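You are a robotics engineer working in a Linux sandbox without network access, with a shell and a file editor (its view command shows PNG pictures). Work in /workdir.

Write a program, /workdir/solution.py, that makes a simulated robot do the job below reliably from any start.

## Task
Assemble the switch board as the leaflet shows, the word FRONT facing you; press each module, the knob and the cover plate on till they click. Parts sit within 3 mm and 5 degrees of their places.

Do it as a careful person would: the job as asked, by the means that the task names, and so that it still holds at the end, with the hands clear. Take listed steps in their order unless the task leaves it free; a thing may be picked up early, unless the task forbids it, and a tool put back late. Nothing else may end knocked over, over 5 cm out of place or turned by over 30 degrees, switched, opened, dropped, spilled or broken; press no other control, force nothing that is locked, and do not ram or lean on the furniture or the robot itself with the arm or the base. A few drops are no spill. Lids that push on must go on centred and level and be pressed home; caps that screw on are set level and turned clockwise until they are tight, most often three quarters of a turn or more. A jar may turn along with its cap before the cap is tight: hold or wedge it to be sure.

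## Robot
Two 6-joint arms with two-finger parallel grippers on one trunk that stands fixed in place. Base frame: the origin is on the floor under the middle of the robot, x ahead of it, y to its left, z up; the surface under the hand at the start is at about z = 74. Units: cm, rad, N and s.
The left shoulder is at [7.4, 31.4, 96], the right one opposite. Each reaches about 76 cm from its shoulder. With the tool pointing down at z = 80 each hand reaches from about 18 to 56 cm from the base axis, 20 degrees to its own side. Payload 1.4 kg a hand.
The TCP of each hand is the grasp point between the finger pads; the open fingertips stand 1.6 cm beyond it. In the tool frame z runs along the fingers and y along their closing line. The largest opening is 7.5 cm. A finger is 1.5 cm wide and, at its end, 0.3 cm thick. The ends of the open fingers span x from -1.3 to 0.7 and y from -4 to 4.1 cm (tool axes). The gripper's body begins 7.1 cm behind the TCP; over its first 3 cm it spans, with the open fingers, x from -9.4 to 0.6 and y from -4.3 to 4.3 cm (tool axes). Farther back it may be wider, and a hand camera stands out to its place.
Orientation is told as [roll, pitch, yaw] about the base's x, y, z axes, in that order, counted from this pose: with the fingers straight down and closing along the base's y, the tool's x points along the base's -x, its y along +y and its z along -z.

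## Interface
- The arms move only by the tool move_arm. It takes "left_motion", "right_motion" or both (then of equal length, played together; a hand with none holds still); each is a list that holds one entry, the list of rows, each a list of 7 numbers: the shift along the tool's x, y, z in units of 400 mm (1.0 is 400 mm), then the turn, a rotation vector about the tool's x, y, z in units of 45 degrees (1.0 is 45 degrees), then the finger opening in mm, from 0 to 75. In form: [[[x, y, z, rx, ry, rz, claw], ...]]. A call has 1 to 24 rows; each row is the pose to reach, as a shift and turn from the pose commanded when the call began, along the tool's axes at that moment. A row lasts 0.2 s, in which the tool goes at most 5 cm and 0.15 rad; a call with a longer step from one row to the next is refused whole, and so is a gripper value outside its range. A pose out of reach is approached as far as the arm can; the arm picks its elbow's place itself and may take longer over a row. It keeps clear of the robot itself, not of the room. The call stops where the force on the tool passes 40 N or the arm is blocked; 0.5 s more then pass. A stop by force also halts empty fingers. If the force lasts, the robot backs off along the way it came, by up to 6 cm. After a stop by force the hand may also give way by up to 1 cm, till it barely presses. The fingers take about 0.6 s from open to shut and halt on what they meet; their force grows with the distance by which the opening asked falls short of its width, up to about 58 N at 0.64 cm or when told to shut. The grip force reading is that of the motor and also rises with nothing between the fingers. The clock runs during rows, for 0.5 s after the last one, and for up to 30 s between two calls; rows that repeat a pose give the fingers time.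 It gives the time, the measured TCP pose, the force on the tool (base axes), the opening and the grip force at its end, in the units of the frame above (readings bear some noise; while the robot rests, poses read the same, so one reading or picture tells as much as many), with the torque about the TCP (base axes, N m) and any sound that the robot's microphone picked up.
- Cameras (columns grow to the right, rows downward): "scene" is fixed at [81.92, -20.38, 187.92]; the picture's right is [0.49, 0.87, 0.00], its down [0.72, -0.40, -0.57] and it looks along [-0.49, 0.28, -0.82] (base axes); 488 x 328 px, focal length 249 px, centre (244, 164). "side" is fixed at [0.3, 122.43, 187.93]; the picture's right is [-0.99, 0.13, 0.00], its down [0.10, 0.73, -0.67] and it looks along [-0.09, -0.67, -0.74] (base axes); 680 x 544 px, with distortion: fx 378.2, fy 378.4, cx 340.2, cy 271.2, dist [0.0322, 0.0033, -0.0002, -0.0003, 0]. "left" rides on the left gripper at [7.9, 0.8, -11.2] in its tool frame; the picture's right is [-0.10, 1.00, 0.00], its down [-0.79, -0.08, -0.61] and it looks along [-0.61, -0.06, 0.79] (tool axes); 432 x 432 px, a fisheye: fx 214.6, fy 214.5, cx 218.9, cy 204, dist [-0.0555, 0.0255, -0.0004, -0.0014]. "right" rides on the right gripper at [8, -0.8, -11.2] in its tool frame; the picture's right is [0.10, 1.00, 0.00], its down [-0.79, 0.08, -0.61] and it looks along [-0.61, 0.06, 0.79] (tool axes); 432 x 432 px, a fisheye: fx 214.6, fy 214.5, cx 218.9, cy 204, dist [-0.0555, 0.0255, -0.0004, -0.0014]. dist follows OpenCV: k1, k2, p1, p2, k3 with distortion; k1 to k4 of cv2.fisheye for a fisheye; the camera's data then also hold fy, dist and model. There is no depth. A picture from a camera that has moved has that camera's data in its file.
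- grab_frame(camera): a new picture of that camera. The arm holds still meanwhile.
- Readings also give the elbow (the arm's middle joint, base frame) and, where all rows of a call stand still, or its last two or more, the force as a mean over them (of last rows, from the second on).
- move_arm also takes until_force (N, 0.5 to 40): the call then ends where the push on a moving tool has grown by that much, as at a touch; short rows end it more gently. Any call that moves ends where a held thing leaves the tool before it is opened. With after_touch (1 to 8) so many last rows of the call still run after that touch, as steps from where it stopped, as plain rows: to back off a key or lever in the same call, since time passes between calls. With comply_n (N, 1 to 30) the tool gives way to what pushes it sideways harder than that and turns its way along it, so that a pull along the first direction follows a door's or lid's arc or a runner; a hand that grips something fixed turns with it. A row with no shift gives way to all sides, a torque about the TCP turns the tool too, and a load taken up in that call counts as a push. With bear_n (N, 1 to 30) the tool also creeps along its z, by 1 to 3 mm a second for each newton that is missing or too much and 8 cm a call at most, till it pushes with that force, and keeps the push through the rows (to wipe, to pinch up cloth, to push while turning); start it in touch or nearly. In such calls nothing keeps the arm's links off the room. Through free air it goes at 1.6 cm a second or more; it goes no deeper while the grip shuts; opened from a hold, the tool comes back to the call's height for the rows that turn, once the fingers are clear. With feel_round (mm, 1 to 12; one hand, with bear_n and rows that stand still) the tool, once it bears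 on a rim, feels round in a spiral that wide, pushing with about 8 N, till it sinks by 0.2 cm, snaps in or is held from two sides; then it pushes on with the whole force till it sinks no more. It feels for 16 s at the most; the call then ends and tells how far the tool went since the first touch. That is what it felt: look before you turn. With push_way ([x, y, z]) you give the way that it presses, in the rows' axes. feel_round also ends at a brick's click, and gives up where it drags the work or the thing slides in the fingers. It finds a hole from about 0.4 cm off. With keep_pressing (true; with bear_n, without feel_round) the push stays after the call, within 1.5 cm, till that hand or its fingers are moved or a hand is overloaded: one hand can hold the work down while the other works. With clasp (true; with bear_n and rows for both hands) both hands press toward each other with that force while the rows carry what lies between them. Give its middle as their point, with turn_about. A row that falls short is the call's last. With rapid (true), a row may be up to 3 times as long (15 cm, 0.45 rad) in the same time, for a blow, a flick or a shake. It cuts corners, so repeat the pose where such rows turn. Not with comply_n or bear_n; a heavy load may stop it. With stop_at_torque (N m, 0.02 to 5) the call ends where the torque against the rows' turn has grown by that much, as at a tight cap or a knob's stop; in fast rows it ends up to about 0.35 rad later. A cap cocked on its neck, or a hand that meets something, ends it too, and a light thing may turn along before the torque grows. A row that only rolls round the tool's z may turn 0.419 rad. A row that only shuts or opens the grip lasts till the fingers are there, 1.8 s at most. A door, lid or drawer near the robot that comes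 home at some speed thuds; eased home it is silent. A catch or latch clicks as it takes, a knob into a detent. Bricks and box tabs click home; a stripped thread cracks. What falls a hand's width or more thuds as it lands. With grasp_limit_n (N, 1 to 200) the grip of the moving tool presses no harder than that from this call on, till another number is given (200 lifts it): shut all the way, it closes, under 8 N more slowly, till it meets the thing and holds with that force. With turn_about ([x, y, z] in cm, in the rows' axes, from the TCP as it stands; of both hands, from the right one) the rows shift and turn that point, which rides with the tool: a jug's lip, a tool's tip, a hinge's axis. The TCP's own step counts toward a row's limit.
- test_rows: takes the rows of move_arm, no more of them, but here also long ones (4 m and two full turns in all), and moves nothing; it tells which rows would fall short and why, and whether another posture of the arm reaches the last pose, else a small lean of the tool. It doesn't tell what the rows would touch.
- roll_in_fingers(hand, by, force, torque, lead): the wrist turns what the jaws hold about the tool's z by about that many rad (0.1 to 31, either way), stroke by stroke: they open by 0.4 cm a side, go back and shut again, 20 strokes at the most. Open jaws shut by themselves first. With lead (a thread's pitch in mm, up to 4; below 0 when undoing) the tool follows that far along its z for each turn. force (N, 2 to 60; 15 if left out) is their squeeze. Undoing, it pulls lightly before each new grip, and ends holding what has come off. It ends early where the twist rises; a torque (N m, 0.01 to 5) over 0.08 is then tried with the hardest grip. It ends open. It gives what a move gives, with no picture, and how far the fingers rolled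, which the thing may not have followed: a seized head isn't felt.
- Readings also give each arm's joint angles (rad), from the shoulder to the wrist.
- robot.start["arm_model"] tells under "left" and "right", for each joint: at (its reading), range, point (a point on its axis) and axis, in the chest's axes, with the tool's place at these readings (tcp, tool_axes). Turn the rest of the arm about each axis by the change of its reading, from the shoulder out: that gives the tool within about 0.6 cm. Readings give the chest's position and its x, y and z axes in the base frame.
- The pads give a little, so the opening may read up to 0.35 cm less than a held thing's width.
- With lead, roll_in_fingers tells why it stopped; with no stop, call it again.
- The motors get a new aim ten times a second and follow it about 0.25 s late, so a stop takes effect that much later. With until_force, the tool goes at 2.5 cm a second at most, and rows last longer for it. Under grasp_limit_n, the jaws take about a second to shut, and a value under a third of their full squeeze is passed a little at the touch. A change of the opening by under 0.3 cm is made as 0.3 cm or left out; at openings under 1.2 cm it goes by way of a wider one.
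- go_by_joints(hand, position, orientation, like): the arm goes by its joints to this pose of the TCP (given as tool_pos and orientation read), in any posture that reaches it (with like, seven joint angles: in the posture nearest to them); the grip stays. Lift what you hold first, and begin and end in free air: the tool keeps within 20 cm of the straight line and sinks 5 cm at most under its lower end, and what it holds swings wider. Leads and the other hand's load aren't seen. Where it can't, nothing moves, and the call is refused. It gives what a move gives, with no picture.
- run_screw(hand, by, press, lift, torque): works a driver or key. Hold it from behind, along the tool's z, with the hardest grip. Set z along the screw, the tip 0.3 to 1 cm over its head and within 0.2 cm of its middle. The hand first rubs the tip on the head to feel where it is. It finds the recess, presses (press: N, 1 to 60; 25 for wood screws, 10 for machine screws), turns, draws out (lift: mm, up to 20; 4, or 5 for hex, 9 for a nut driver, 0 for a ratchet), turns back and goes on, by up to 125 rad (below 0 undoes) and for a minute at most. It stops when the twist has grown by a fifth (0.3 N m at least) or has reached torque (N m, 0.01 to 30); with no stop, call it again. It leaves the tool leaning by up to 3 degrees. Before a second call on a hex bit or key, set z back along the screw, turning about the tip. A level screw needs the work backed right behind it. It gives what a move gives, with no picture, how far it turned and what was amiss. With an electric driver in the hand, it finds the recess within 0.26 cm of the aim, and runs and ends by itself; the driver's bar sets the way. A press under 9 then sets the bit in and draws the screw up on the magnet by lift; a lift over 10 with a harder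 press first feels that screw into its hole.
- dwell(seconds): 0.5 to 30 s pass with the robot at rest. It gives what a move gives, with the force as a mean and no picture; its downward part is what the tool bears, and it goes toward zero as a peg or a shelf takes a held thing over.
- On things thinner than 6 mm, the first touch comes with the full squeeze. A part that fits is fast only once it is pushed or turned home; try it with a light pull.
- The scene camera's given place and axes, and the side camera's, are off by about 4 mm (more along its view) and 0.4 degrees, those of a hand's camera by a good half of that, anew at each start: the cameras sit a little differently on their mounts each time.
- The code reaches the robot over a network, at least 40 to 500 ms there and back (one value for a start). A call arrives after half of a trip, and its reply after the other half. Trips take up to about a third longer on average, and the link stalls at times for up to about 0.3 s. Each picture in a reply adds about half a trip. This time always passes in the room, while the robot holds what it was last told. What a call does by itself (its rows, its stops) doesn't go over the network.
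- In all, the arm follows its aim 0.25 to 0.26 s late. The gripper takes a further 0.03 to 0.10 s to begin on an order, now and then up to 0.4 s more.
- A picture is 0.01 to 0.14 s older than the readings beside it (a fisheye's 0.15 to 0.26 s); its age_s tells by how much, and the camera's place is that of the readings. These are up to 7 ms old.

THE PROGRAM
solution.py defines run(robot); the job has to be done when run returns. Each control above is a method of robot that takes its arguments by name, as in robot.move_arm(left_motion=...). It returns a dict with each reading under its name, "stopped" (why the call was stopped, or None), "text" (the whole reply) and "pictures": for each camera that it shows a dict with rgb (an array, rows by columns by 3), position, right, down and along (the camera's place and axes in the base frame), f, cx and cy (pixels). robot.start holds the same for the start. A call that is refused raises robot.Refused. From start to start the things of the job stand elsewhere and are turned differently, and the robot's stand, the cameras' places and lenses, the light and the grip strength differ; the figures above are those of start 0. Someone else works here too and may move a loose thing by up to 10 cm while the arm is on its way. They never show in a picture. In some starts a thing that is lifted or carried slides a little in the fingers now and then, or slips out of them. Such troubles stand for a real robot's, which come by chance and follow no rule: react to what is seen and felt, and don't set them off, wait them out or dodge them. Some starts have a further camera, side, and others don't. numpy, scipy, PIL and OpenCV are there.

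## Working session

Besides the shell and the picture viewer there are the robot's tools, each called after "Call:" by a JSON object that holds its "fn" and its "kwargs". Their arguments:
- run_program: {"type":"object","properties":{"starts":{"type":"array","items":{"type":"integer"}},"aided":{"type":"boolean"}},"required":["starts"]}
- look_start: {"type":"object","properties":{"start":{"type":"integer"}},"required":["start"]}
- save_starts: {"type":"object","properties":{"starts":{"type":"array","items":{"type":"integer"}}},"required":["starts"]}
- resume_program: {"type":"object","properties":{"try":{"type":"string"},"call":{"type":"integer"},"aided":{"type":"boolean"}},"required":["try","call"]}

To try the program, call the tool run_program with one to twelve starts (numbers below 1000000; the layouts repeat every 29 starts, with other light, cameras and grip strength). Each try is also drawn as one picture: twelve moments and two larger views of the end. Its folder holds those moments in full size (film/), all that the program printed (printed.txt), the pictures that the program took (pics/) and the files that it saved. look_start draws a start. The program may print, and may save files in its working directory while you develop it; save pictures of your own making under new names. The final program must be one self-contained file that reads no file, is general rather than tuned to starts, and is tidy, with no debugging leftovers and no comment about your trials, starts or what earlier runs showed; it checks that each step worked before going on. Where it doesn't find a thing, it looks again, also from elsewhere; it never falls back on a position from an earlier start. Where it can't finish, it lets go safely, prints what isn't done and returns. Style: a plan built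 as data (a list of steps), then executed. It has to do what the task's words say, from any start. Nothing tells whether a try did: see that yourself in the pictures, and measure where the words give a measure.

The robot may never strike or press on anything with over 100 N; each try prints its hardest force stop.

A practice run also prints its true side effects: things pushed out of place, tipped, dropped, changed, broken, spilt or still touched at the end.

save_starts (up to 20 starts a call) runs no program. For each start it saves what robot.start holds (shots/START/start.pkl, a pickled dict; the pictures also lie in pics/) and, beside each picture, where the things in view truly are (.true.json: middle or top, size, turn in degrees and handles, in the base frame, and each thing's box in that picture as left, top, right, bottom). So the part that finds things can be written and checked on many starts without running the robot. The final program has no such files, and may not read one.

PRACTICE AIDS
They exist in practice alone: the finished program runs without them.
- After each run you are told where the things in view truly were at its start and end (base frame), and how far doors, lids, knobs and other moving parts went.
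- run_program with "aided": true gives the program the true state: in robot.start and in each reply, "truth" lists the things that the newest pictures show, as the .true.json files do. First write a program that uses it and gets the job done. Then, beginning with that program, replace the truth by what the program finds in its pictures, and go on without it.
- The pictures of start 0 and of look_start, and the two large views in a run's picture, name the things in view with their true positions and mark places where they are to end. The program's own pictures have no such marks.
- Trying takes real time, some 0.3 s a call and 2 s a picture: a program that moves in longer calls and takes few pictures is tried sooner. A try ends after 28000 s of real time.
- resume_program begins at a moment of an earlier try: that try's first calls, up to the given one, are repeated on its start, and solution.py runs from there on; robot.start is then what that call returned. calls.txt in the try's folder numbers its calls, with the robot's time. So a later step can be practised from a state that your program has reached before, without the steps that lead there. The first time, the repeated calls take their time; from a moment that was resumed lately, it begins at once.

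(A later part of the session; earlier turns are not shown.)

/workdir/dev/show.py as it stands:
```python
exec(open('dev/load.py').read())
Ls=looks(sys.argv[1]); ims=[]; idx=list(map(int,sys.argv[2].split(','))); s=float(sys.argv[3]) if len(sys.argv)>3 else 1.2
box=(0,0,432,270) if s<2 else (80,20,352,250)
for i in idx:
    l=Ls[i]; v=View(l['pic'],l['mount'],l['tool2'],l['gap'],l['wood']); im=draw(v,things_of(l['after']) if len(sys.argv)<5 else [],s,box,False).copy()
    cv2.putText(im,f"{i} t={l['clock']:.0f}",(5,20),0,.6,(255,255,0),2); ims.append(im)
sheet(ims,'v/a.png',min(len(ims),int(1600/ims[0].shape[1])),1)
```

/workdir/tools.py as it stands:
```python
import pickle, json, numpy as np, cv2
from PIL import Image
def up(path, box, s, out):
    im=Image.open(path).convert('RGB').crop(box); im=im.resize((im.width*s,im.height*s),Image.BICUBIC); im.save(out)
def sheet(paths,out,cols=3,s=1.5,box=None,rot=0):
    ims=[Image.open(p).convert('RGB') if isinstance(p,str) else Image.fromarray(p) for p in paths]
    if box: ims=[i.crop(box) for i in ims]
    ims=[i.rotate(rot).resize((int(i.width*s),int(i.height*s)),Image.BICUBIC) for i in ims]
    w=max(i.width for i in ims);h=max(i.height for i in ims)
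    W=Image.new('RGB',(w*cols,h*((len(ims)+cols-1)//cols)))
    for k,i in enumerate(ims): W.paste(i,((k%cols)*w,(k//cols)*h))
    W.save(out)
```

```bash
cd /workdir && cat src/c0_view.py src/c1_fit.py src/c2_find.py
```

```text
# ---------------------------------------------------------------- pictures

FINGER = [(-0.7, 1.6, 0.3), (-2.1, 0.1, 0.8), (-3.5, -1.4, 1.35), (-5.3, -3.4, 2.6), (-9.6, -5.0, 3.0), (-9.6, -8, 3.0)]
FINGER_FRONT, FINGERTIP, PADS = 0.65, 1.6, (0, 0, 1.1)
GRIPPER_ROW, SIGHT = 268, 47.0

# For each paint: the share, mean and spread of its tones in light, shade and gloss, measured from the table's tone.
PAINT_TONES = {
    WHITE: [(0.76, (-0.31, 0.30, 0.65), (0.03, 0.035, 0.28)), (0.18, (-0.32, 0.29, 0.05), (0.035, 0.03, 0.26)),
            (0.06, (-0.2, 0.19, -0.1), (0.07, 0.06, 0.4))],
    RED: [(0.74, (0.78, 0.23, -0.46), (0.12, 0.05, 0.38)), (0.26, (0.48, 0.30, -0.31), (0.18, 0.05, 0.5))],
    GREEN: [(0.9, (-1.15, -0.20, -0.15), (0.15, 0.07, 0.4)), (0.1, (-0.66, 0.10, 0.5), (0.16, 0.12, 0.35))],
    BLACK: [(0.5, (-0.32, 0.35, -0.52), (0.03, 0.033, 0.38)), (0.22, (-0.54, 0.39, -1.45), (0.15, 0.05, 0.33)),
            (0.2, (-0.13, 0.18, -1.2), (0.09, 0.07, 0.38)), (0.08, (-0.315, 0.335, 0.35), (0.02, 0.025, 0.35))],
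    DARK: [(0.58, (-0.33, 0.36, -0.16), (0.03, 0.033, 0.32)), (0.24, (-0.41, 0.37, -1.15), (0.08, 0.05, 0.35)),
           (0.18, (-0.17, 0.23, -0.95), (0.07, 0.06, 0.3))],
    CREAM: [(0.92, (-0.28, 0.23, 0.76), (0.025, 0.033, 0.18)), (0.08, (-0.27, 0.19, 0.35), (0.03, 0.03, 0.2))],
    SHADE: [(0.75, (-0.24, 0.16, -0.22), (0.04, 0.04, 0.28)), (0.1, (-0.23, 0.13, -0.6), (0.05, 0.04, 0.32)),
            (0.15, (-0.11, 0.07, -0.22), (0.03, 0.03, 0.25))],
    TEAL: [(0.62, (-0.71, 0.40, -0.32), (0.06, 0.03, 0.25)), (0.26, (-0.54, 0.38, 0.01), (0.06, 0.03, 0.24)),
           (0.12, (-0.65, 0.37, -0.9), (0.12, 0.05, 0.28))],
    BROWN: [(0.8, (0.0, 0.01, -0.33), (0.04, 0.055, 0.22)), (0.2, (-0.12, 0.18, 0.1), (0.07, 0.07, 0.3))],
    WOOD: [(0.7, (0.02, -0.03, -0.12), (0.04, 0.07, 0.25)), (0.14, (-0.09, 0.16, 0.25), (0.04, 0.04, 0.18)),
           (0.1, (-0.20, 0.27, 0.63), (0.04, 0.04, 0.2)), (0.06, (0.03, -0.03, -0.7), (0.045, 0.06, 0.28))],
}


def finger_sections(gap, side):
    """The corners of a finger's cross-sections, from its tip to its root."""
    return np.array([[(x, side * (gap / 2 + y), z) for x in (back, FINGER_FRONT) for y in (0, thickness)]
                     for back, z, thickness in FINGER])


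def sample(image, pixels):
    pixels = pixels.astype(np.float32)
    return cv2.remap(image, pixels[..., 0], pixels[..., 1], cv2.INTER_LINEAR)


def tones(rgb):
    """Redness, blueness and brightness, all logarithmic."""
    levels = np.log(rgb + np.float32(6))
    return np.dstack([levels[..., 0] - levels[..., 1], levels[..., 2] - levels[..., 1], levels.mean(2)])


def wood_tone(picture):
    """The tone of the table in a picture: the measure for that camera's colours."""
    every = tones(picture["rgb"][:GRIPPER_ROW]).reshape(-1, 3)
    return np.median(every[(every[:, 0] > 0.15) & (every[:, 1] < -0.1)], axis=0)


def paint_odds(tone):
    """For each pixel, how likely each paint is, as a share of the likeliest one."""
    odds = np.full((*tone.shape[:2], len(PAINT_TONES)), 0.02, np.float32)
    for paint, clusters in PAINT_TONES.items():
        for share, mean, spread in clusters:
            squares = np.square((tone - np.float32(mean)) / np.float32(spread)) @ np.ones(3, np.float32)
            odds[..., paint] += share / math.prod(spread) * np.exp(-0.5 * np.minimum(squares, 80))
    return odds / odds.max(2, keepdims=True)


def camera_reading(picture):
    return pose(square(np.array([picture["right"], picture["down"], picture["along"]]).T), picture["position"])


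class View:
    """A picture of a hand's camera, and the true pose of that hand as far as it is known."""

    def __init__(self, picture, mount, tool, gap, wood):
        self.rgb = picture["rgb"]
        self.focus = np.array([picture["f"], picture["fy"]])
        self.centre = np.array([picture["cx"], picture["cy"]])
        self.lens = [*picture["dist"][::-1], 1]
        self.mount, self.tool = mount, tool
        self.image = cv2.GaussianBlur(self.rgb.astype(np.float32), (0, 0), 0.6)
        self.free = self.free_pixels(gap)
        self.odds = paint_odds(tones(self.image) - wood)
        self.scores = np.log(self.odds + 0.03) * self.free[..., None]

    @property
    def camera(self):
        return self.tool @ self.mount

    def project(self, points):
        """The pixels of points in the camera's frame."""
        off_axis = np.hypot(points[..., 0], points[..., 1]) + 1e-9
        angle = np.arctan2(off_axis, points[..., 2])
        scale = angle * np.polyval(self.lens, angle ** 2) / off_axis
        return points[..., :2] * scale[..., None] * self.focus + self.centre

    def rays(self, pixels):
        offset = (pixels - self.centre) / self.focus
        angle = bent = np.linalg.norm(offset, axis=-1) + 1e-9
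        for _ in range(3):
            angle = bent / np.polyval(self.lens, angle ** 2)
        return np.concatenate([offset * (np.sin(angle) / bent)[..., None], np.cos(angle)[..., None]], -1)

    def pixels(self, points):
        return self.project(apply(inverse(self.camera), points))

    def on_level(self, pixels, height):
        """Where the rays of pixels meet a level plane."""
        rays = self.rays(pixels) @ self.camera[:3, :3].T
        return self.camera[:3, 3] + rays * (height - self.camera[2, 3]) / np.minimum(rays[..., 2:], -1e-3)

    def free_pixels(self, gap):
        """The part of the picture that lies within the lens and beside the fingers."""
        free = np.zeros(self.rgb.shape[:2], np.uint8)
        cv2.circle(free, np.rint(self.centre).astype(int), 226, 1, -1)
        free[:3] = free[GRIPPER_ROW:] = free[:, 0] = free[:, -1] = 0
        for side in (-1, 1):
            corners = np.rint(self.project(apply(inverse(self.mount), finger_sections(gap, side)))).astype(np.int32)
            for pair in zip(corners, corners[1:]):
                cv2.fillConvexPoly(free, cv2.convexHull(np.vstack(pair)), 0)
        return cv2.erode(free, np.ones((7, 7), np.uint8)).astype(np.float32)

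    def fingers_aside(self, gap):
        """How far along their closing line the open fingers stand from where the camera's mount has them."""
        shifts, found = np.linspace(-0.8, 0.8, 65), []
        for side in (-1, 1):
            edge = np.linspace(*finger_sections(gap, side)[[0, 2], 0], 24)
            pixels = self.project(apply(inverse(self.mount), edge + shifts[:, None, None] * Y))
            contrast = np.linalg.norm(sample(self.image, pixels + (1, 0)) - sample(self.image, pixels - (1, 0)), axis=2)
            found.append(shifts[np.sqrt(contrast).sum(1).argmax()])
        return np.mean(found)

    def indices(self, pixels):
        column, row = np.moveaxis(np.clip(np.rint(pixels).astype(int), 0, len(self.free) - 1), -1, 0)
        return row, column

    def shows(self, pixels):
        return self.free[self.indices(pixels)] > 0

    def share_in_sight(self, thing):
        points = apply(inverse(self.camera) @ thing.pose, thing.shape.points)
        return np.mean(self.shows(self.project(points)) & (np.linalg.norm(points, axis=1) < SIGHT))

    def overlooks(self, thing):
        """Whether the picture shows a thing well enough, and enough from above, to tell what it is."""
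        return self.share_in_sight(thing) > 0.6 and unit(self.camera[:3, 3] - thing.middle)[2] > 0.5

    def gains(self, pixels, things):
        """How much better each paint would explain pixels than the things do, and how far off these are."""
        distance, _, paint, _ = self.cast(things, self.rays(pixels))
        row, column = self.indices(pixels)
        return self.scores[row, column] - self.scores[row, column, paint][:, None], distance

    def cast(self, things, rays):
        """For each ray: the distance, the thing, the paint and the face that it meets."""
        distance = np.full(len(rays), np.inf)
        who, paint, face = (np.full(len(rays), value) for value in (-1, WOOD, -1))
        for number, thing in enumerate(things):
            camera = inverse(thing.pose) @ self.camera
            local, middle = rays @ camera[:3, :3].T, thing.shape.middle - camera[:3, 3]
            near = np.flatnonzero(middle @ middle - (local @ middle) ** 2 < thing.shape.radius ** 2)
            if len(near):
                length, solid, axis = thing.shape.cast(camera[:3, 3], local[near])
                first = length < distance[near]
                near, solid = near[first], solid[first]
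                distance[near], who[near] = length[first], number
                paint[near], face[near] = thing.shape.paint[solid], axis[first]
        paint[(paint == CREAM) & (face != 2)] = SHADE
        return distance, who, paint, face

# ---------------------------------------------------------------- laying the things' edges on a picture

Edges = namedtuple("Edges", "owner points pixels normals before after")


def visible_edges(view, things, others=()):
    """The edge points of things that the picture should show, with the paints on their two sides."""
    owner = np.concatenate([np.full(len(thing.shape.points), number) for number, thing in enumerate(things)])
    points = np.vstack([thing.shape.points for thing in things])
    poses = [inverse(view.camera) @ thing.pose for thing in things]
    seen = np.vstack([apply(place, thing.shape.points) for place, thing in zip(poses, things)])
    tangents = np.vstack([thing.shape.tangents @ place[:3, :3].T for place, thing in zip(poses, things)])
    pixels = view.project(seen)
    keep = view.shows(pixels) & (np.linalg.norm(seen, axis=1) < SIGHT)
    owner, points, seen, tangents, pixels = (column[keep] for column in (owner, points, seen, tangents, pixels))
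    normals = unit(view.project(seen + 0.01 * tangents) - pixels)[:, ::-1] * (1, -1)
    rays = np.vstack([unit(seen), view.rays(pixels - 1.3 * normals), view.rays(pixels + 1.3 * normals)])
    distance, who, paint, face = (column.reshape(3, -1) for column in view.cast([*things, *others], rays))
    crease = (face[1] != face[2]) & (paint[1] <= DARK)
    keep = (distance[0] > np.linalg.norm(seen, axis=1) - 0.06) & ((paint[1] != paint[2]) | crease)
    keep &= (who[1] == owner) | (who[2] == owner)
    return Edges(*(column[keep] for column in (owner, points, pixels, normals, paint[1], paint[2])))


def find_edges(view, edges, reach):
    """Across each edge, the offset of the likeliest step in the picture, and how well it fits the paints."""
    offsets = np.arange(-reach - 0.5, reach + 0.51, 0.5)
    line = edges.pixels[:, None] + edges.normals[:, None] * offsets[:, None]
    across, along = edges.normals[:, None], (edges.normals[:, ::-1] * (1, -1))[:, None]
    near, far = (sum(sample(view.image, line + side * across + shift * along) for shift in (-1.2, 0, 1.2)) / 3
                 for side in (-1, 1))
    contrast = np.linalg.norm(far - near, axis=2)
    worth = contrast / (contrast + 3 + 0.05 * (near + far).mean(2)) * np.exp(-0.5 * (offsets / reach) ** 2)
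    for side, paint in ((-1, edges.before), (1, edges.after)):
        odds = [view.odds[(*view.indices(line + side * step * across), paint[:, None])] for step in (2, 3.2)]
        worth *= (0.1 + np.maximum(odds[0], 0.8 * odds[1])) ** 0.7
    worth = (worth * view.free[view.indices(line)])[:, 1:-1]
    worth *= (contrast[:, 1:-1] >= contrast[:, :-2]) & (contrast[:, 1:-1] > contrast[:, 2:])
    best, index = worth.argmax(1), np.arange(len(line))
    left, peak, right = (contrast[index, best + step] for step in range(3))
    between = np.clip(0.5 * (left - right) / np.minimum(left - 2 * peak + right, -1e-6), -1, 1)
    return offsets[best + 1] + 0.5 * between, worth[index, best]


def fit(view, things, hand_spread, reaches, others=()):
    """Move the hand and the things till the edges match; returns how unsure the hand's pose is then."""
    expected_tool, expected = view.tool, [thing.pose for thing in things]
    size = 6 * (len(things) + 1)
    for reach in reaches:
        edges = visible_edges(view, things, others)
        if not len(edges.owner):
            return hand_spread
        offsets, worth = find_edges(view, edges, reach)
        targets, scale = edges.pixels + edges.normals * offsets[:, None], max(0.6, reach / 4)
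        for _ in range(2):
            poses, to_camera = np.array([thing.pose for thing in things])[edges.owner], inverse(view.camera)
            points = np.einsum("nij,nj->ni", poses[:, :3, :3], edges.points) + poses[:, :3, 3]
            seen = view.project(apply(to_camera, points) + np.vstack([0 * X, 1e-3 * to_camera[:3, :3].T])[:, None])
            slope = ((seen[1:] - seen[0]) * edges.normals).sum(2).T * 1e3
            miss = ((targets - seen[0]) * edges.normals).sum(1)
            weight = 0.5 * worth / (1 + (miss / scale) ** 2) ** 2 / scale ** 2
            loose = np.array([thing.slack is not IN_HAND for thing in things])[edges.owner]
            rows = np.zeros((len(miss), len(things) + 1, 6))
            rows[:, 0] = -np.c_[slope, np.cross(points - view.tool[:3, 3], slope)] * loose[:, None]
            rows[np.arange(len(miss)), edges.owner + 1] = np.c_[slope, np.cross(points - poses[:, :3, 3], slope)]
            rows = rows.reshape(-1, size)
            priors = block_diag(np.linalg.inv(hand_spread), *(stiffness(thing, view, reach) for thing in things))
            drift = np.concatenate([difference(view.tool, expected_tool),
                                    *(difference(thing.pose, place) for thing, place in zip(things, expected))])
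            normal = rows.T @ (rows * weight[:, None]) + priors
            step = np.linalg.solve(normal, rows.T @ (weight * miss) - priors @ drift).reshape(-1, 6)
            moved = nudged(view.tool, step[0])
            carried, view.tool = moved @ inverse(view.tool), moved
            for number, thing in enumerate(things):
                thing.pose = nudged(thing.pose, step[number + 1])
                if thing.slack is IN_HAND:
                    thing.pose, expected[number] = carried @ thing.pose, carried @ expected[number]
    return np.linalg.inv(normal)[:6, :6]


def stiffness(thing, view, reach):
    """How firmly a thing keeps its pose; in the wide first rounds the scene moves as one."""
    if thing.slack is IN_HAND:
        at_pads = np.kron(np.eye(2), view.tool[:3, :3].T)
        at_pads[:3, 3:] = np.cross(apply(view.tool, PADS) - thing.pose[:3, 3], view.tool[:3, :3].T)
        return at_pads.T / np.square(thing.slack) @ at_pads
    together = thing.slack is RESTING and reach > 8
    return np.diag(1 / np.square(np.minimum(thing.slack, (0.06, 0.06, 1, 1, 1, 0.015)) if together else thing.slack))

# ---------------------------------------------------------------- finding things

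Search = namedtuple("Search", "kinds paints height cell span step")
SEARCHES = [Search(TRAYS, [TEAL], 0.6, 0.5, 8, 4), Search([FRAME], [CREAM], FRAME_TOP, 0.35, 6, 5),
            Search([COVER], [BROWN], COVER_TOP, 0.35, 6, 4),
            Search(PARTS, [WHITE, RED, GREEN, BLACK, DARK], 1.6, 0.17, 2.4, 15)]
LEAST_SUPPORT = {**dict.fromkeys(PARTS, 0.38), **dict.fromkeys(TRAYS, 0.03), BLANK: 0.24, KNOB: 0.24, COVER: 0.3, FRAME: 0.44}
SEARCH_FOR = {kind: search for search in SEARCHES for kind in search.kinds}
WORK_AREA = np.array([(18, -58), (72, 56)])
HAND_KNOWN = np.eye(6) * 1e-10
WIDE_FIT, CLOSE_FIT = (14, 10, 6, 4, 3, 2.5), (6, 4, 3, 2.5)


def support(view, things, others=()):
    """For each thing: how many points of its edges should show, and how well the picture bears them out."""
    edges = visible_edges(view, things, others)
    worth = find_edges(view, edges, 2)[1] if len(edges.owner) else []
    counts = np.bincount(edges.owner, minlength=len(things))
    return counts, np.bincount(edges.owner, worth, len(things)) / np.maximum(counts, 1)


def gain(view, thing, others):
    """How much better a thing explains the pixels that it covers than what would be there without it; and their count."""
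    outline_pixels = view.pixels(apply(thing.pose, thing.shape.points))
    low, high = np.clip([outline_pixels.min(0) - 1, outline_pixels.max(0) + 2], 0, len(view.free)).astype(int)
    stride = 1 + int((high - low).max() / 70)
    pixels = np.mgrid[low[0]:high[0]:stride, low[1]:high[1]:stride].reshape(2, -1).T
    gains, behind = view.gains(pixels, others)
    distance, _, paint, _ = view.cast([thing], view.rays(pixels))
    shown = np.flatnonzero((distance < behind) & view.shows(pixels))
    return gains[shown, paint[shown]].sum() * stride ** 2, len(shown) * stride ** 2


def rating(view, thing, others):
    """How well a thing fits the picture, and whether that is good enough to believe in it."""
    (total, area), (_, (supported,)) = gain(view, thing, others), support(view, [thing], others)
    usual = any(rest[2] @ thing.pose[2, :3] > 0.9 for rest in thing.kind.rests[:thing.kind.usual_rests])
    believable = total > 0.6 * area and supported > LEAST_SUPPORT[thing.kind] + (0.07 if usual else 0.12)
    return max(total, 0) * (supported + 0.1) * (1 if usual else 0.75), believable


def tenable(view, thing, others):
    """Whether a picture fits a known thing well enough to go on believing in it."""
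    (total, area), (_, (supported,)) = gain(view, thing, others), support(view, [thing], others)
    return (total >= 0.6 * area or thing.kind is COVER) and supported >= 0.55 * LEAST_SUPPORT[thing.kind]


def bases_under(spot, things):
    """The trays and the frame, as far as they lie under a spot, each under its kind."""
    return {thing.kind: thing for thing in things if thing.kind in (FRAME, *TRAYS) and thing.slack is not IN_HAND and
            np.less(np.abs(apply(inverse(thing.pose), (*spot[:2], thing.pose[2, 3]))[:2]), thing.shape.bounds[1, :2]).all()}


def floor_under(spot, kind, others):
    """The height of what a thing would rest on at a spot."""
    bases = bases_under(spot, others) if kind in FITTED else {}
    if FRAME in bases:
        shape, local = bases[FRAME].shape, apply(inverse(bases[FRAME].pose), (*spot[:2], TABLE))
        near = np.maximum(shape.low - local, local - shape.high)[:, :2].max(1) < 0.3 * kind.shape.radius
        return TABLE + shape.high[near & ~shape.round, 2].max()
    return TABLE + max((TRAY_FLOOR if base is MODULE_TRAY else RAILS for base in bases), default=0)


def slack_at(thing, others):
    """A thing lies flat, unless it has come to lie on the board."""
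    return ANYHOW if thing.kind in FITTED and FRAME in bases_under(thing.middle, others) else RESTING


def ways_of_lying(kind):
    """The rests that differ in look, and for each the turn after which the outline repeats."""
    period = 90 if kind in SQUARE_MODULES else 360 // kind.symmetry
    return [(rest, period if abs(rest[2, 2]) > 0.9 else 360) for rest in kind.rests if rest[2, :2].sum() < 0.1]


def guesses(view, search, models, others, spot):
    """Slide each model over the picture round a spot, in all its ways of lying; the best fits come first."""
    floor = floor_under(spot, models[0].kind, others)
    inner = int(1.25 * max(model.shape.radius for model in models) / search.cell) + 3
    slide = int(search.span / search.cell)
    steps = search.cell * np.arange(-inner - slide, inner + slide + 1)
    grid = np.stack(np.meshgrid(spot[0] + steps, spot[1] + steps, floor + search.height), -1)[:, :, 0]
    gains, distance = view.gains(view.pixels(grid).reshape(-1, 2), others)
    hidden = distance.reshape(grid.shape[:2]) < np.linalg.norm(grid - view.camera[:3, 3], axis=2) - 1.5
    gains = np.ascontiguousarray(gains.T.reshape(-1, *hidden.shape) * ~hidden)
    rays = unit(apply(inverse(view.camera), grid[slide:-slide, slide:-slide].reshape(-1, 3)))
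    found = []
    for model in models:
        for rest, period in ways_of_lying(model.kind):
            for yaw in range(0, period, search.step):
                guess = model.at(resting(model.kind, about(Z, yaw) @ rest, spot, floor))
                _, who, paint, _ = (column.reshape(2 * inner + 1, -1) for column in view.cast([guess], rays))
                totals = sum(cv2.matchTemplate(gains[one], np.float32((paint == one) & (who == 0)), cv2.TM_CCORR)
                             for one in np.unique(paint[who == 0]))
                _, total, _, place = cv2.minMaxLoc(totals)
                guess.pose = shifted(guess.pose, search.cell * (np.r_[place, slide] - slide))
                found.append((total, guess))
    return [guess for _, guess in sorted(found, key=lambda entry: -entry[0])]


def twins(thing):
    """The poses in which a thing looks the same."""
    return spun(thing.pose, 4 if thing.kind is REGULATOR else thing.kind.symmetry)


def alike(a, b):
    """Whether two guesses come to the same thing in much the same pose."""
    return a.kind is b.kind and any(np.less(apart(twin, b.pose), (1.5, 25)).all() for twin in twins(a))


def mark_contrast(view, thing):
    """How dark the faintest of the marks on a module's face is against its surroundings."""
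    marks = (thing.shape.low + thing.shape.high)[2:] * (0.5, 0.5, 0) + HEAD_TOP * Z
    ring = np.array([about(Z, angle) @ X for angle in range(0, 360, 45)])
    inside, around = (sample(view.image, view.pixels(apply(thing.pose, marks[:, None] + radius * ring))).mean(2)
                      for radius in (0.13, 0.7))
    return (1 - inside.min(1) / (1 + np.median(around, axis=1))).min()


def by_its_marks(view, thing):
    """A square module as what its face shows it to be."""
    if thing.kind not in SQUARE_MODULES or thing.pose[2, 2] < 0.9:
        return thing
    variants = [Thing(OUTLET, place) for place in spun(thing.pose, 4)]
    variants.append(max((Thing(REGULATOR, variant.pose) for variant in variants), key=lambda one: one.pose[0, 1]))
    return max(variants, key=lambda variant: mark_contrast(view, variant))


def recognise(view, models, others, spot, tries=8):
    """The thing that most likely lies at a spot, and whether it is believable."""
    tried, rated = [], []
    for guess in guesses(view, SEARCH_FOR[models[0].kind], models, others, spot):
        if any(alike(guess, other) for other in tried):
            continue
        tried.append(guess.at(guess.pose))
        guess.pose = resting(guess.kind, guess.pose[:3, :3], guess.middle, floor_under(guess.middle, guess.kind, others))
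        guess.slack = slack_at(guess, others)
        fit(view, [guess], HAND_KNOWN, CLOSE_FIT, others)
        rated.append((*rating(view, guess, others), guess))
        if len(tried) == tries:
            break
    _, believable, best = max(rated, key=lambda entry: entry[0])
    return by_its_marks(view, best), believable


def outline_matches(view, floor, cell=0.25):
    """The poses of the cover on a floor in which its outline lies best on the picture's edges, the best first."""
    plate, reach = np.zeros((81, 81), np.float32), cell * np.arange(-120, 121)
    for solid in COVER.shape.solids:
        cv2.rectangle(plate, *(np.rint(np.array([solid.low, solid.high])[:, :2] / cell).astype(int) + 40), 1, -1)
    marks = np.subtract(*np.abs(np.gradient(plate)))
    middle, found = view.on_level(view.centre - (0, 70), floor), []
    for yaw in range(0, 180, 3):
        plane = pose(about(Z, yaw), middle)
        pixels = view.pixels(apply(plane, np.stack(np.meshgrid(reach, reach, COVER_TOP), -1)[:, :, 0]))
        slopes = [np.linalg.norm(slope, axis=2) for slope in np.gradient(np.log(sample(view.image, pixels) + 6), axis=(0, 1))]
        across = (slopes[0] - slopes[1]) / (slopes[0] + slopes[1] + 0.04) * view.shows(pixels)
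        _, total, _, place = cv2.minMaxLoc(cv2.matchTemplate(across, marks, cv2.TM_CCORR))
        found.append((total, plane @ pose(None, (*reach[np.add(place, 40)], 0))))
    return [place for _, place in sorted(found, key=lambda entry: -entry[0])]


def by_outline(view, others):
    """The cover, which has nearly the table's colour, found by its outline alone; or None."""
    tries = []
    for floor in TABLE + np.array([0, RAILS, FRAME_TOP + 0.6]):
        for place in outline_matches(view, floor)[:3]:
            guess = Thing(COVER, place, TUMBLED)
            fit(view, [guess], HAND_KNOWN, WIDE_FIT[1:], others)
            (count,), (supported,) = support(view, [guess], others)
            borne = abs(guess.pose[2, 3] - floor_under(guess.middle, COVER, others) - 0.4) < 1.3
            tries.append((math.sqrt(count) * supported * view.overlooks(guess) * (1 if borne else 0.7), guess))
    merit, best = max(tries, key=lambda entry: entry[0])
    if merit < 5.8:
        return None
    flat = resting(COVER, about(Z, heading(best.pose[:3, 0])), best.middle, floor_under(best.middle, COVER, others))
    lies_flat = np.less(apart(flat, best.pose), (0.6, 4)).all()
    return Thing(COVER, flat, slack_at(best, others)) if lies_flat else Thing(COVER, best.pose, ANYHOW)


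def odd_spots(view, search, things):
    """Where the picture has patches of the sought paints that the things don't account for; large ones first."""
    pixels = np.mgrid[0:view.free.shape[1]:2, 0:GRIPPER_ROW:2].T
    gains, distance = (column.reshape(*pixels.shape[:2], -1) for column in view.gains(pixels.reshape(-1, 2), things))
    descent = view.rays(pixels) @ view.camera[2, :3]
    behind = view.camera[2, 3] + np.minimum(distance, 1e3) * descent[..., None]
    places = view.on_level(pixels, np.clip(behind, TABLE, TABLE + FRAME_TOP) + search.height)
    distance = np.linalg.norm(places - view.camera[:3, 3], axis=2)
    odd = (gains[..., search.paints].max(2) > 2) & (distance < SIGHT)
    odd &= (places[..., :2] > WORK_AREA[0]).all(2) & (places[..., :2] < WORK_AREA[1]).all(2)
    odd = cv2.morphologyEx(odd.astype(np.uint8), cv2.MORPH_OPEN, np.ones((3, 3), np.uint8))
    areas, points = (2 * distance[odd > 0] / view.focus[0]) ** 2, places[odd > 0]
    spots, radius = [], search.kinds[0].shape.radius
    while len(points):
        centres = points[::1 + len(points) // 400]
        near = np.linalg.norm(centres[:, None] - points, axis=2) < 0.75 * radius
        best = near[(near @ areas).argmax()]
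        if areas[best].sum() < 0.25 * radius ** 2:
            break
        spots.append(np.average(points[best], 0, areas[best]))
        left = np.linalg.norm(points - spots[-1], axis=1) > radius
        areas, points = areas[left], points[left]
    return spots


def align(view, things, others, hand_spread, wide):
    """Fit the hand and the things to a picture; where that fails from afar, start anew from other poses of the hand.

    Things that the picture doesn't bear out stay as they were and are returned, with the hand's new spread."""
    tool, poses, tries = view.tool, [thing.pose for thing in things], []
    reaches = WIDE_FIT if wide else CLOSE_FIT

    def start_from(change):
        view.tool = nudged(tool, change)
        for thing, place in zip(things, poses):
            thing.pose = view.tool @ inverse(tool) @ place if thing.slack is IN_HAND else place

    for shift in (0 * X, X, -X, Y, -Y) if wide else (0 * X,):
        change = np.r_[1.6 * shift, 0 * Z]
        start_from(change)
        spread = fit(view, things, hand_spread, reaches, others)
        counts, supports = support(view, things, others)
        weak = np.array([supported < LEAST_SUPPORT[thing.kind] and thing.slack is not IN_HAND
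                         for thing, supported in zip(things, supports)])
        if not weak.any() and not tries:
            return [], spread
        tries.append((counts @ supports * (0.7 if tries else 1), change, weak))
        if counts @ weak < 0.4 * counts.sum():
            break
    _, change, weak = max(tries, key=lambda entry: entry[0])
    doubted, trusted = ([thing for thing, bad in zip(things, weak) if bad == which] for which in (True, False))
    start_from(change)
    return doubted, fit(view, trusted, hand_spread, reaches, [*others, *doubted]) if trusted else hand_spread
```

```bash
cd /workdir && ls runs | tail -14; ls runs/059_start327; cut -c1-220 runs/059_start327/log.txt | head -150
```

```text
057_start314
058_start314
059_start322
059_start323
059_start324
059_start325
059_start326
059_start327
059_start328
059_start329
059_start330
059_start331
059_start332
059_start333
calls.txt
film
film.png
log.txt
looks.pkl
pics
printed.txt
solution.py
   8   look#0 hand 0.0 0.1 +frame[51. -9.] +white switch[44. 19.] +fan regulator[60. 23.] +outlet[61. 16.] +white switch[50. 19.] +red switch[52. 12.] +white switch[45. 25.] +blank[48.  7.] +white switch[54.  7.] +blank[
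  38    outline (array([ 51.84, -34.14,  76.2 ,   0.  ,   0.  ,  93.14]), (array([379]), array([0.51])))
  38   look#4 hand 0.1 0.6 +cover[ 52. -34.]
  46   look#5 hand 0.3 1.8 +pilot light[27. 24.]
  46 pick? frame [49.8 -8.5 76. ] up [ 0. -0.  1.] right tilt -10 w 1.69 open 3.9 merit 12.5 [29.73  1.  ] #6 call 16
  69     True 1.67 [-0.04 -0.01 -0.1  -0.15 -0.11 -0.13]
  82   look#12 hand 0.2 0.4 -blank[47.  8.]
  94   look#13 hand 0.4 0.9 -fan regulator[61. 23.] -outlet[61. 16.] -white switch[50. 19.] -red switch[51. 12.] -white switch[53.  8.] -knob[62. 10.] +fan regulator[60. 25.] +outlet[59. 17.] +white switch[48. 22.] +red 
  94 pick? frame [30.   0.5 76. ] up [-0.  0.  1.] left tilt -10 w 1.69 open 3.9 merit 8.3 [31.93  7.  ] #14 call 37
 102   look#14 hand 0.2 0.6 -white switch[44. 19.] +white switch[24.  3.]
 109   look#16 hand 0.0 0.1 -white switch[24.  2.]
 115     True 1.67 [ 0.    0.03  0.01  0.13  0.1  -0.12]
 138   look#20 hand 0.6 0.7 -white switch[45. 26.] -blank[53. 26.] -white switch[49. 22.] +white switch[42. 24.] +blank[53. 28.] +white switch[49. 22.] +white switch[27.  8.]
 138    off#20 [ 4.   -8.78  2.88  2.15 -2.58 89.93] False
 138 pick? white switch [27.   8.4 80.3] up [ 0.1 -0.   1. ] left tilt -0 w 2.19 open 4.4 merit 12.6 [32.57 30.  ] #21 call 56
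 144   look#21 hand 0.5 0.1 -white switch[27.  8.]
 144     False [1.67, 3.88] 
 180   look#25 hand 0.3 0.6 -blank[52. 28.] +blank[53. 28.] +white switch[45. 30.]
 180 pick? white switch [44.6 29.6 76. ] up [-0. -0.  1.] left tilt 0 w 4.5 open 6.7 merit 6.3 last #26 call 68
 198     True 4.4 [ 0.05 -0.02 -0.25  0.01 -1.66  0.04]
 223    off#33 [-0.38  0.71  2.95  3.77  2.07 -0.66] False
 242    off#37 [ 0.04  0.66  3.    3.07  1.08 -0.63] False
 262    off#41 [ 0.06  0.66  3.03  3.28  1.66 -0.51] False
 265 TROUBLE the white switch won't go into its slot
 265 RECOVER #43 call 107
 288 pick? white switch [44.6 29.5 76. ] up [0. 0. 1.] left tilt -0 w 4.5 open 6.7 merit 6.3 last #46 call 117
 302     True 4.4 [-0.04 -0.01 -0.13 -0.04 -2.24  0.1 ]
 327    off#53 [ 0.17  0.61  2.4   3.09  0.95 -0.4 ] False
 346    off#57 [ 0.13  0.58  2.25  3.82  1.85 -0.32] False
 364    off#61 [ 0.58 -0.36  1.74 -0.33  0.23 -0.01] False
 367 TROUBLE the white switch won't go into its slot
 367 RECOVER #63 call 156
 390 pick? white switch [44.9 29.5 75.6] up [ 0. -0.  1.] left tilt -0 w 4.5 open 6.7 merit 6.2 last #66 call 166
 404     True 4.4 [-0.07  0.01 -0.28  0.03 -1.98  0.04]
 430    off#73 [ 0.03  0.53  2.92  3.41  1.45 -0.08] False
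 449    off#77 [ 0.09  1.46  3.65  3.53  1.99 -5.98] False
 468    off#81 [-0.08  0.66  3.23  3.18  1.81 -0.11] False
 472 TROUBLE the white switch won't go into its slot
 472 RECOVER #83 call 205
 494 pick? white switch [44.8 29.4 76. ] up [ 0. -0.  1.] left tilt -0 w 4.5 open 6.7 merit 6.3 last #86 call 215
 508     True 4.4 [ 0.07 -0.   -0.11 -0.02 -1.79  0.12]
 533    off#93 [-0.2   1.17  3.45  2.14  0.58 -0.78] False
 553   look#97 hand 0.3 0.1 -frame[32.  7.]
 553 TROUBLE the frame is not where it was
 553 RECOVER #98 call 243
 559   look#98 hand 0.1 0.5 +frame[32.  7.]
 579 pick? white switch [44.8 29.3 76. ] up [ 0. -0.  1.] left tilt -0 w 4.5 open 6.7 merit 6.3 last #101 call 253
 593     True 4.4 [ 0.04 -0.01 -0.12 -0.14 -1.78  0.31]
 618   look#108 hand 0.2 0.2 -frame[32.  7.]
 618 TROUBLE the frame is not where it was
 618 RECOVER #109 call 272
 624   look#109 hand 0.1 0.6 +frame[32.  7.]
 644 pick? white switch [45.  29.2 76. ] up [ 0. -0.  1.] left tilt -0 w 4.5 open 6.7 merit 6.3 last #112 call 282
 658     True 4.4 [-0.07  0.   -0.25 -0.01 -1.88  0.14]
 683    off#119 [-0.41 -0.01  2.13  0.73  0.5   2.  ] False
 702    off#123 [-0.26 -0.19  1.96  0.93  1.11  0.55] False
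 720    off#127 [ 0.48 -0.24  2.14  0.53  0.29 -0.43] False
 724 TROUBLE the white switch won't go into its slot
 724 RECOVER #129 call 321
 727   look#129 hand 0.1 0.3 -frame[32.  7.]
 740   look#130 hand 0.1 0.1 -fan regulator[60. 25.] -outlet[60. 18.] -red switch[49. 15.] -knob[59. 11.] -white switch[43. 24.] -white switch[49. 23.] -blank[53. 28.] +blank[53. 17.]
 752 TROUBLE the left arm was stopped short
 758 END cpu 77
```

```bash
cd /workdir && python3 dev/show.py 059_start327 12,13,14,20,21,25,29,30,31,33,37,61 && cat runs/059_start327/printed.txt | cut -c1-400 | tail -40
```

```text
Stopped, as the white switch won't go into its slot. Not done: white switch, white switch, blank, white switch, fan regulator, pilot light, red switch, outlet, white switch, blank, knob, cover
```

View /workdir/v/a.png

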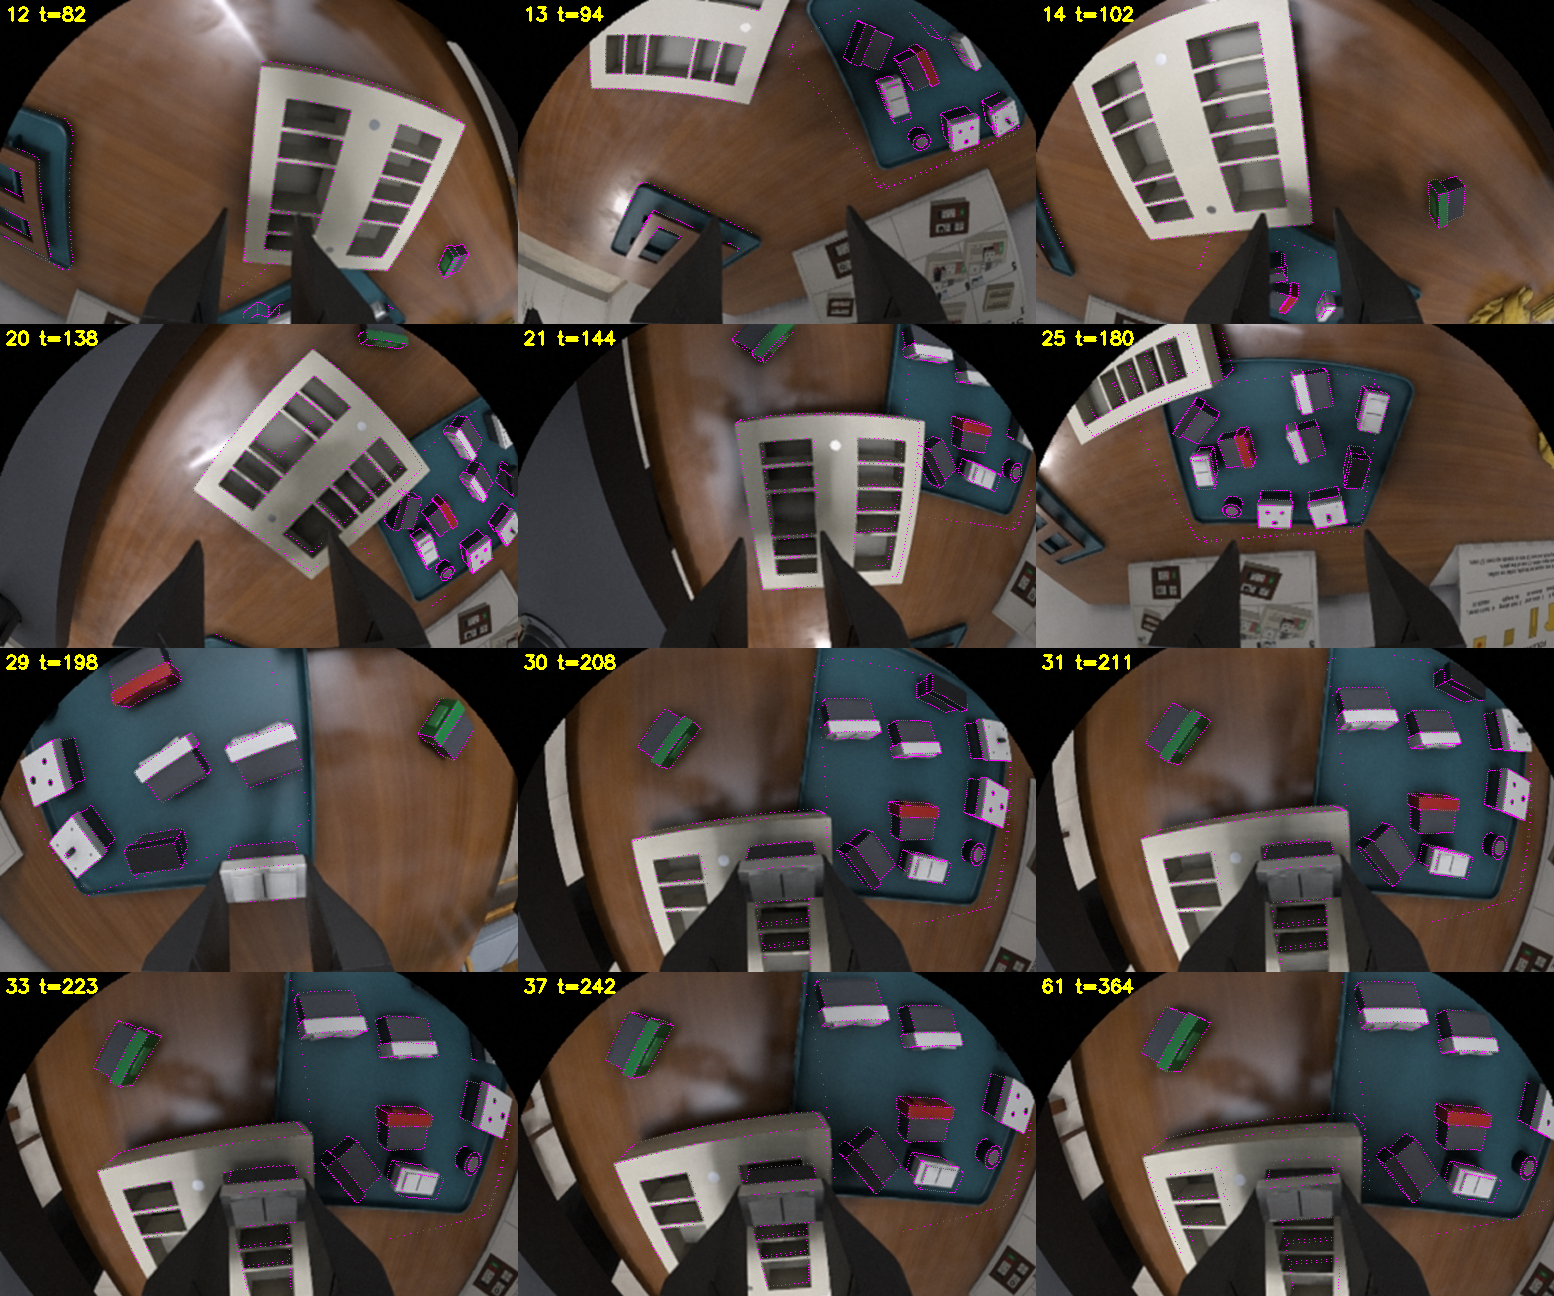

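```bash
cd /workdir && sed -n 10,45p runs/059_start327/calls.txt | cut -c1-260; echo; cut -c1-250 runs/059_start333/log.txt | grep -n -E "look#|TROUBLE" | head -40; cat dev/load.py dev/bench.py
```

```text
10 31.2 s grab_frame
11 35.0 s move_arm
12 38.5 s move_arm
13 38.8 s grab_frame
14 40.0 s grab_frame
15 45.8 s move_arm
16 46.1 s grab_frame
17 53.3 s move_arm
18 53.7 s grab_frame
19 56.7 s move_arm
20 57.2 s grab_frame
21 60.0 s move_arm
22 60.3 s grab_frame
23 64.0 s move_arm
24 64.4 s grab_frame
25 66.6 s move_arm
26 69.1 s move_arm
27 69.4 s grab_frame
28 73.2 s move_arm
29 73.6 s grab_frame
30 76.2 s move_arm
31 77.5 s move_arm
32 79.3 s move_arm
33 81.8 s move_arm
34 82.1 s grab_frame
35 88.0 s move_arm
36 93.5 s move_arm
37 93.8 s grab_frame
38 102.0 s move_arm
39 102.3 s grab_frame
40 105.9 s move_arm
41 106.3 s grab_frame
42 109.0 s move_arm
43 109.4 s grab_frame
44 112.2 s move_arm
45 114.7 s move_arm

1:   9   look#0 hand 0.1 0.2 +frame[52. -1.] +white switch[41. 43.] +red switch[45. 35.] +pilot light[44. 19.] +white switch[51. 29.] +outlet[62. 23.] +white switch[55. 15.] +fan regulator[60. 31.] +white switch[45. 30.] +blank[61. 37.] +blank[45. 24.]
3:  35   look#4 hand 0.3 0.5 +cover[ 52. -27.]
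31: 332   look#57 hand 0.1 1.2 -white switch[32. 30.] +white switch[37. 35.]
103:1103   look#211 hand 0.1 0.4 +knob[68. 15.]
106:1120   look#216 hand 0.0 0.2 +knob[69. 21.]
import glob
for f in sorted(glob.glob('/workdir/src/*.py'))+['/workdir/dev/devlib.py']: exec(compile(open(f).read(),f,'exec'))
import sys; sys.path.insert(0,'/workdir')
from tools import sheet
KINDS={k.name:k for k in NAMES.values()}
def looks(run):
    import os
    f=open((glob.glob(f'/workdir/runs/{run}*')[0] if not os.path.isdir(run) else run)+'/looks.pkl','rb'); out=[]
    while 1:
        try:
            out.append(pickle.load(f)); p=out[-1]['pic']
            if p['rgb'].ndim<3: p['rgb']=np.pad(cv2.imdecode(p['rgb'],1),((0,152),(0,0),(0,0)))
        except Exception: return out
def things_of(state):
    out=[]
    for n,p,s,so in state:
        t=Thing(KINDS[n],p.copy(),[x for x in (RESTING,IN_HAND,ANYHOW,s) if x==s][0]); out.append(t)
        if so: t.shape=Shape([Solid(*x) for x in so],.3)
    return out
def six(M): return np.r_[M[:3,3],np.degrees(turn_vector(M[:3,:3]))]
def info(v,t,o):
    g,a=gain(v,t,o); return '%s@%s up%s sup %.2f gain %.2f area %d share %.2f rating %.0f'%(t.kind.name,t.middle.round(1),t.pose[2,:3].round(1),support(v,[t],o)[1][0],g/max(a,1),a,v.share_in_sight(t),rating(v,t,o)[0])
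def view_of(l,key='tool2'): return View(l['pic'],l['mount'],l[key],l['gap'],l['wood'])
exec(open('dev/load.py').read())
import time
np.set_printoptions(suppress=True,precision=2,linewidth=200)
exec(open('dev/resume.py').read())
class Fake:
    start=pickle.load(open('/workdir/shots/1/start.pkl','rb'))
def bench_at(run,i): return restore(Fake(),run,i)
def bench_at(run,i):
    B=restore(Fake(),run,i); B.left.local_error=B.right.local_error=None; return B
```

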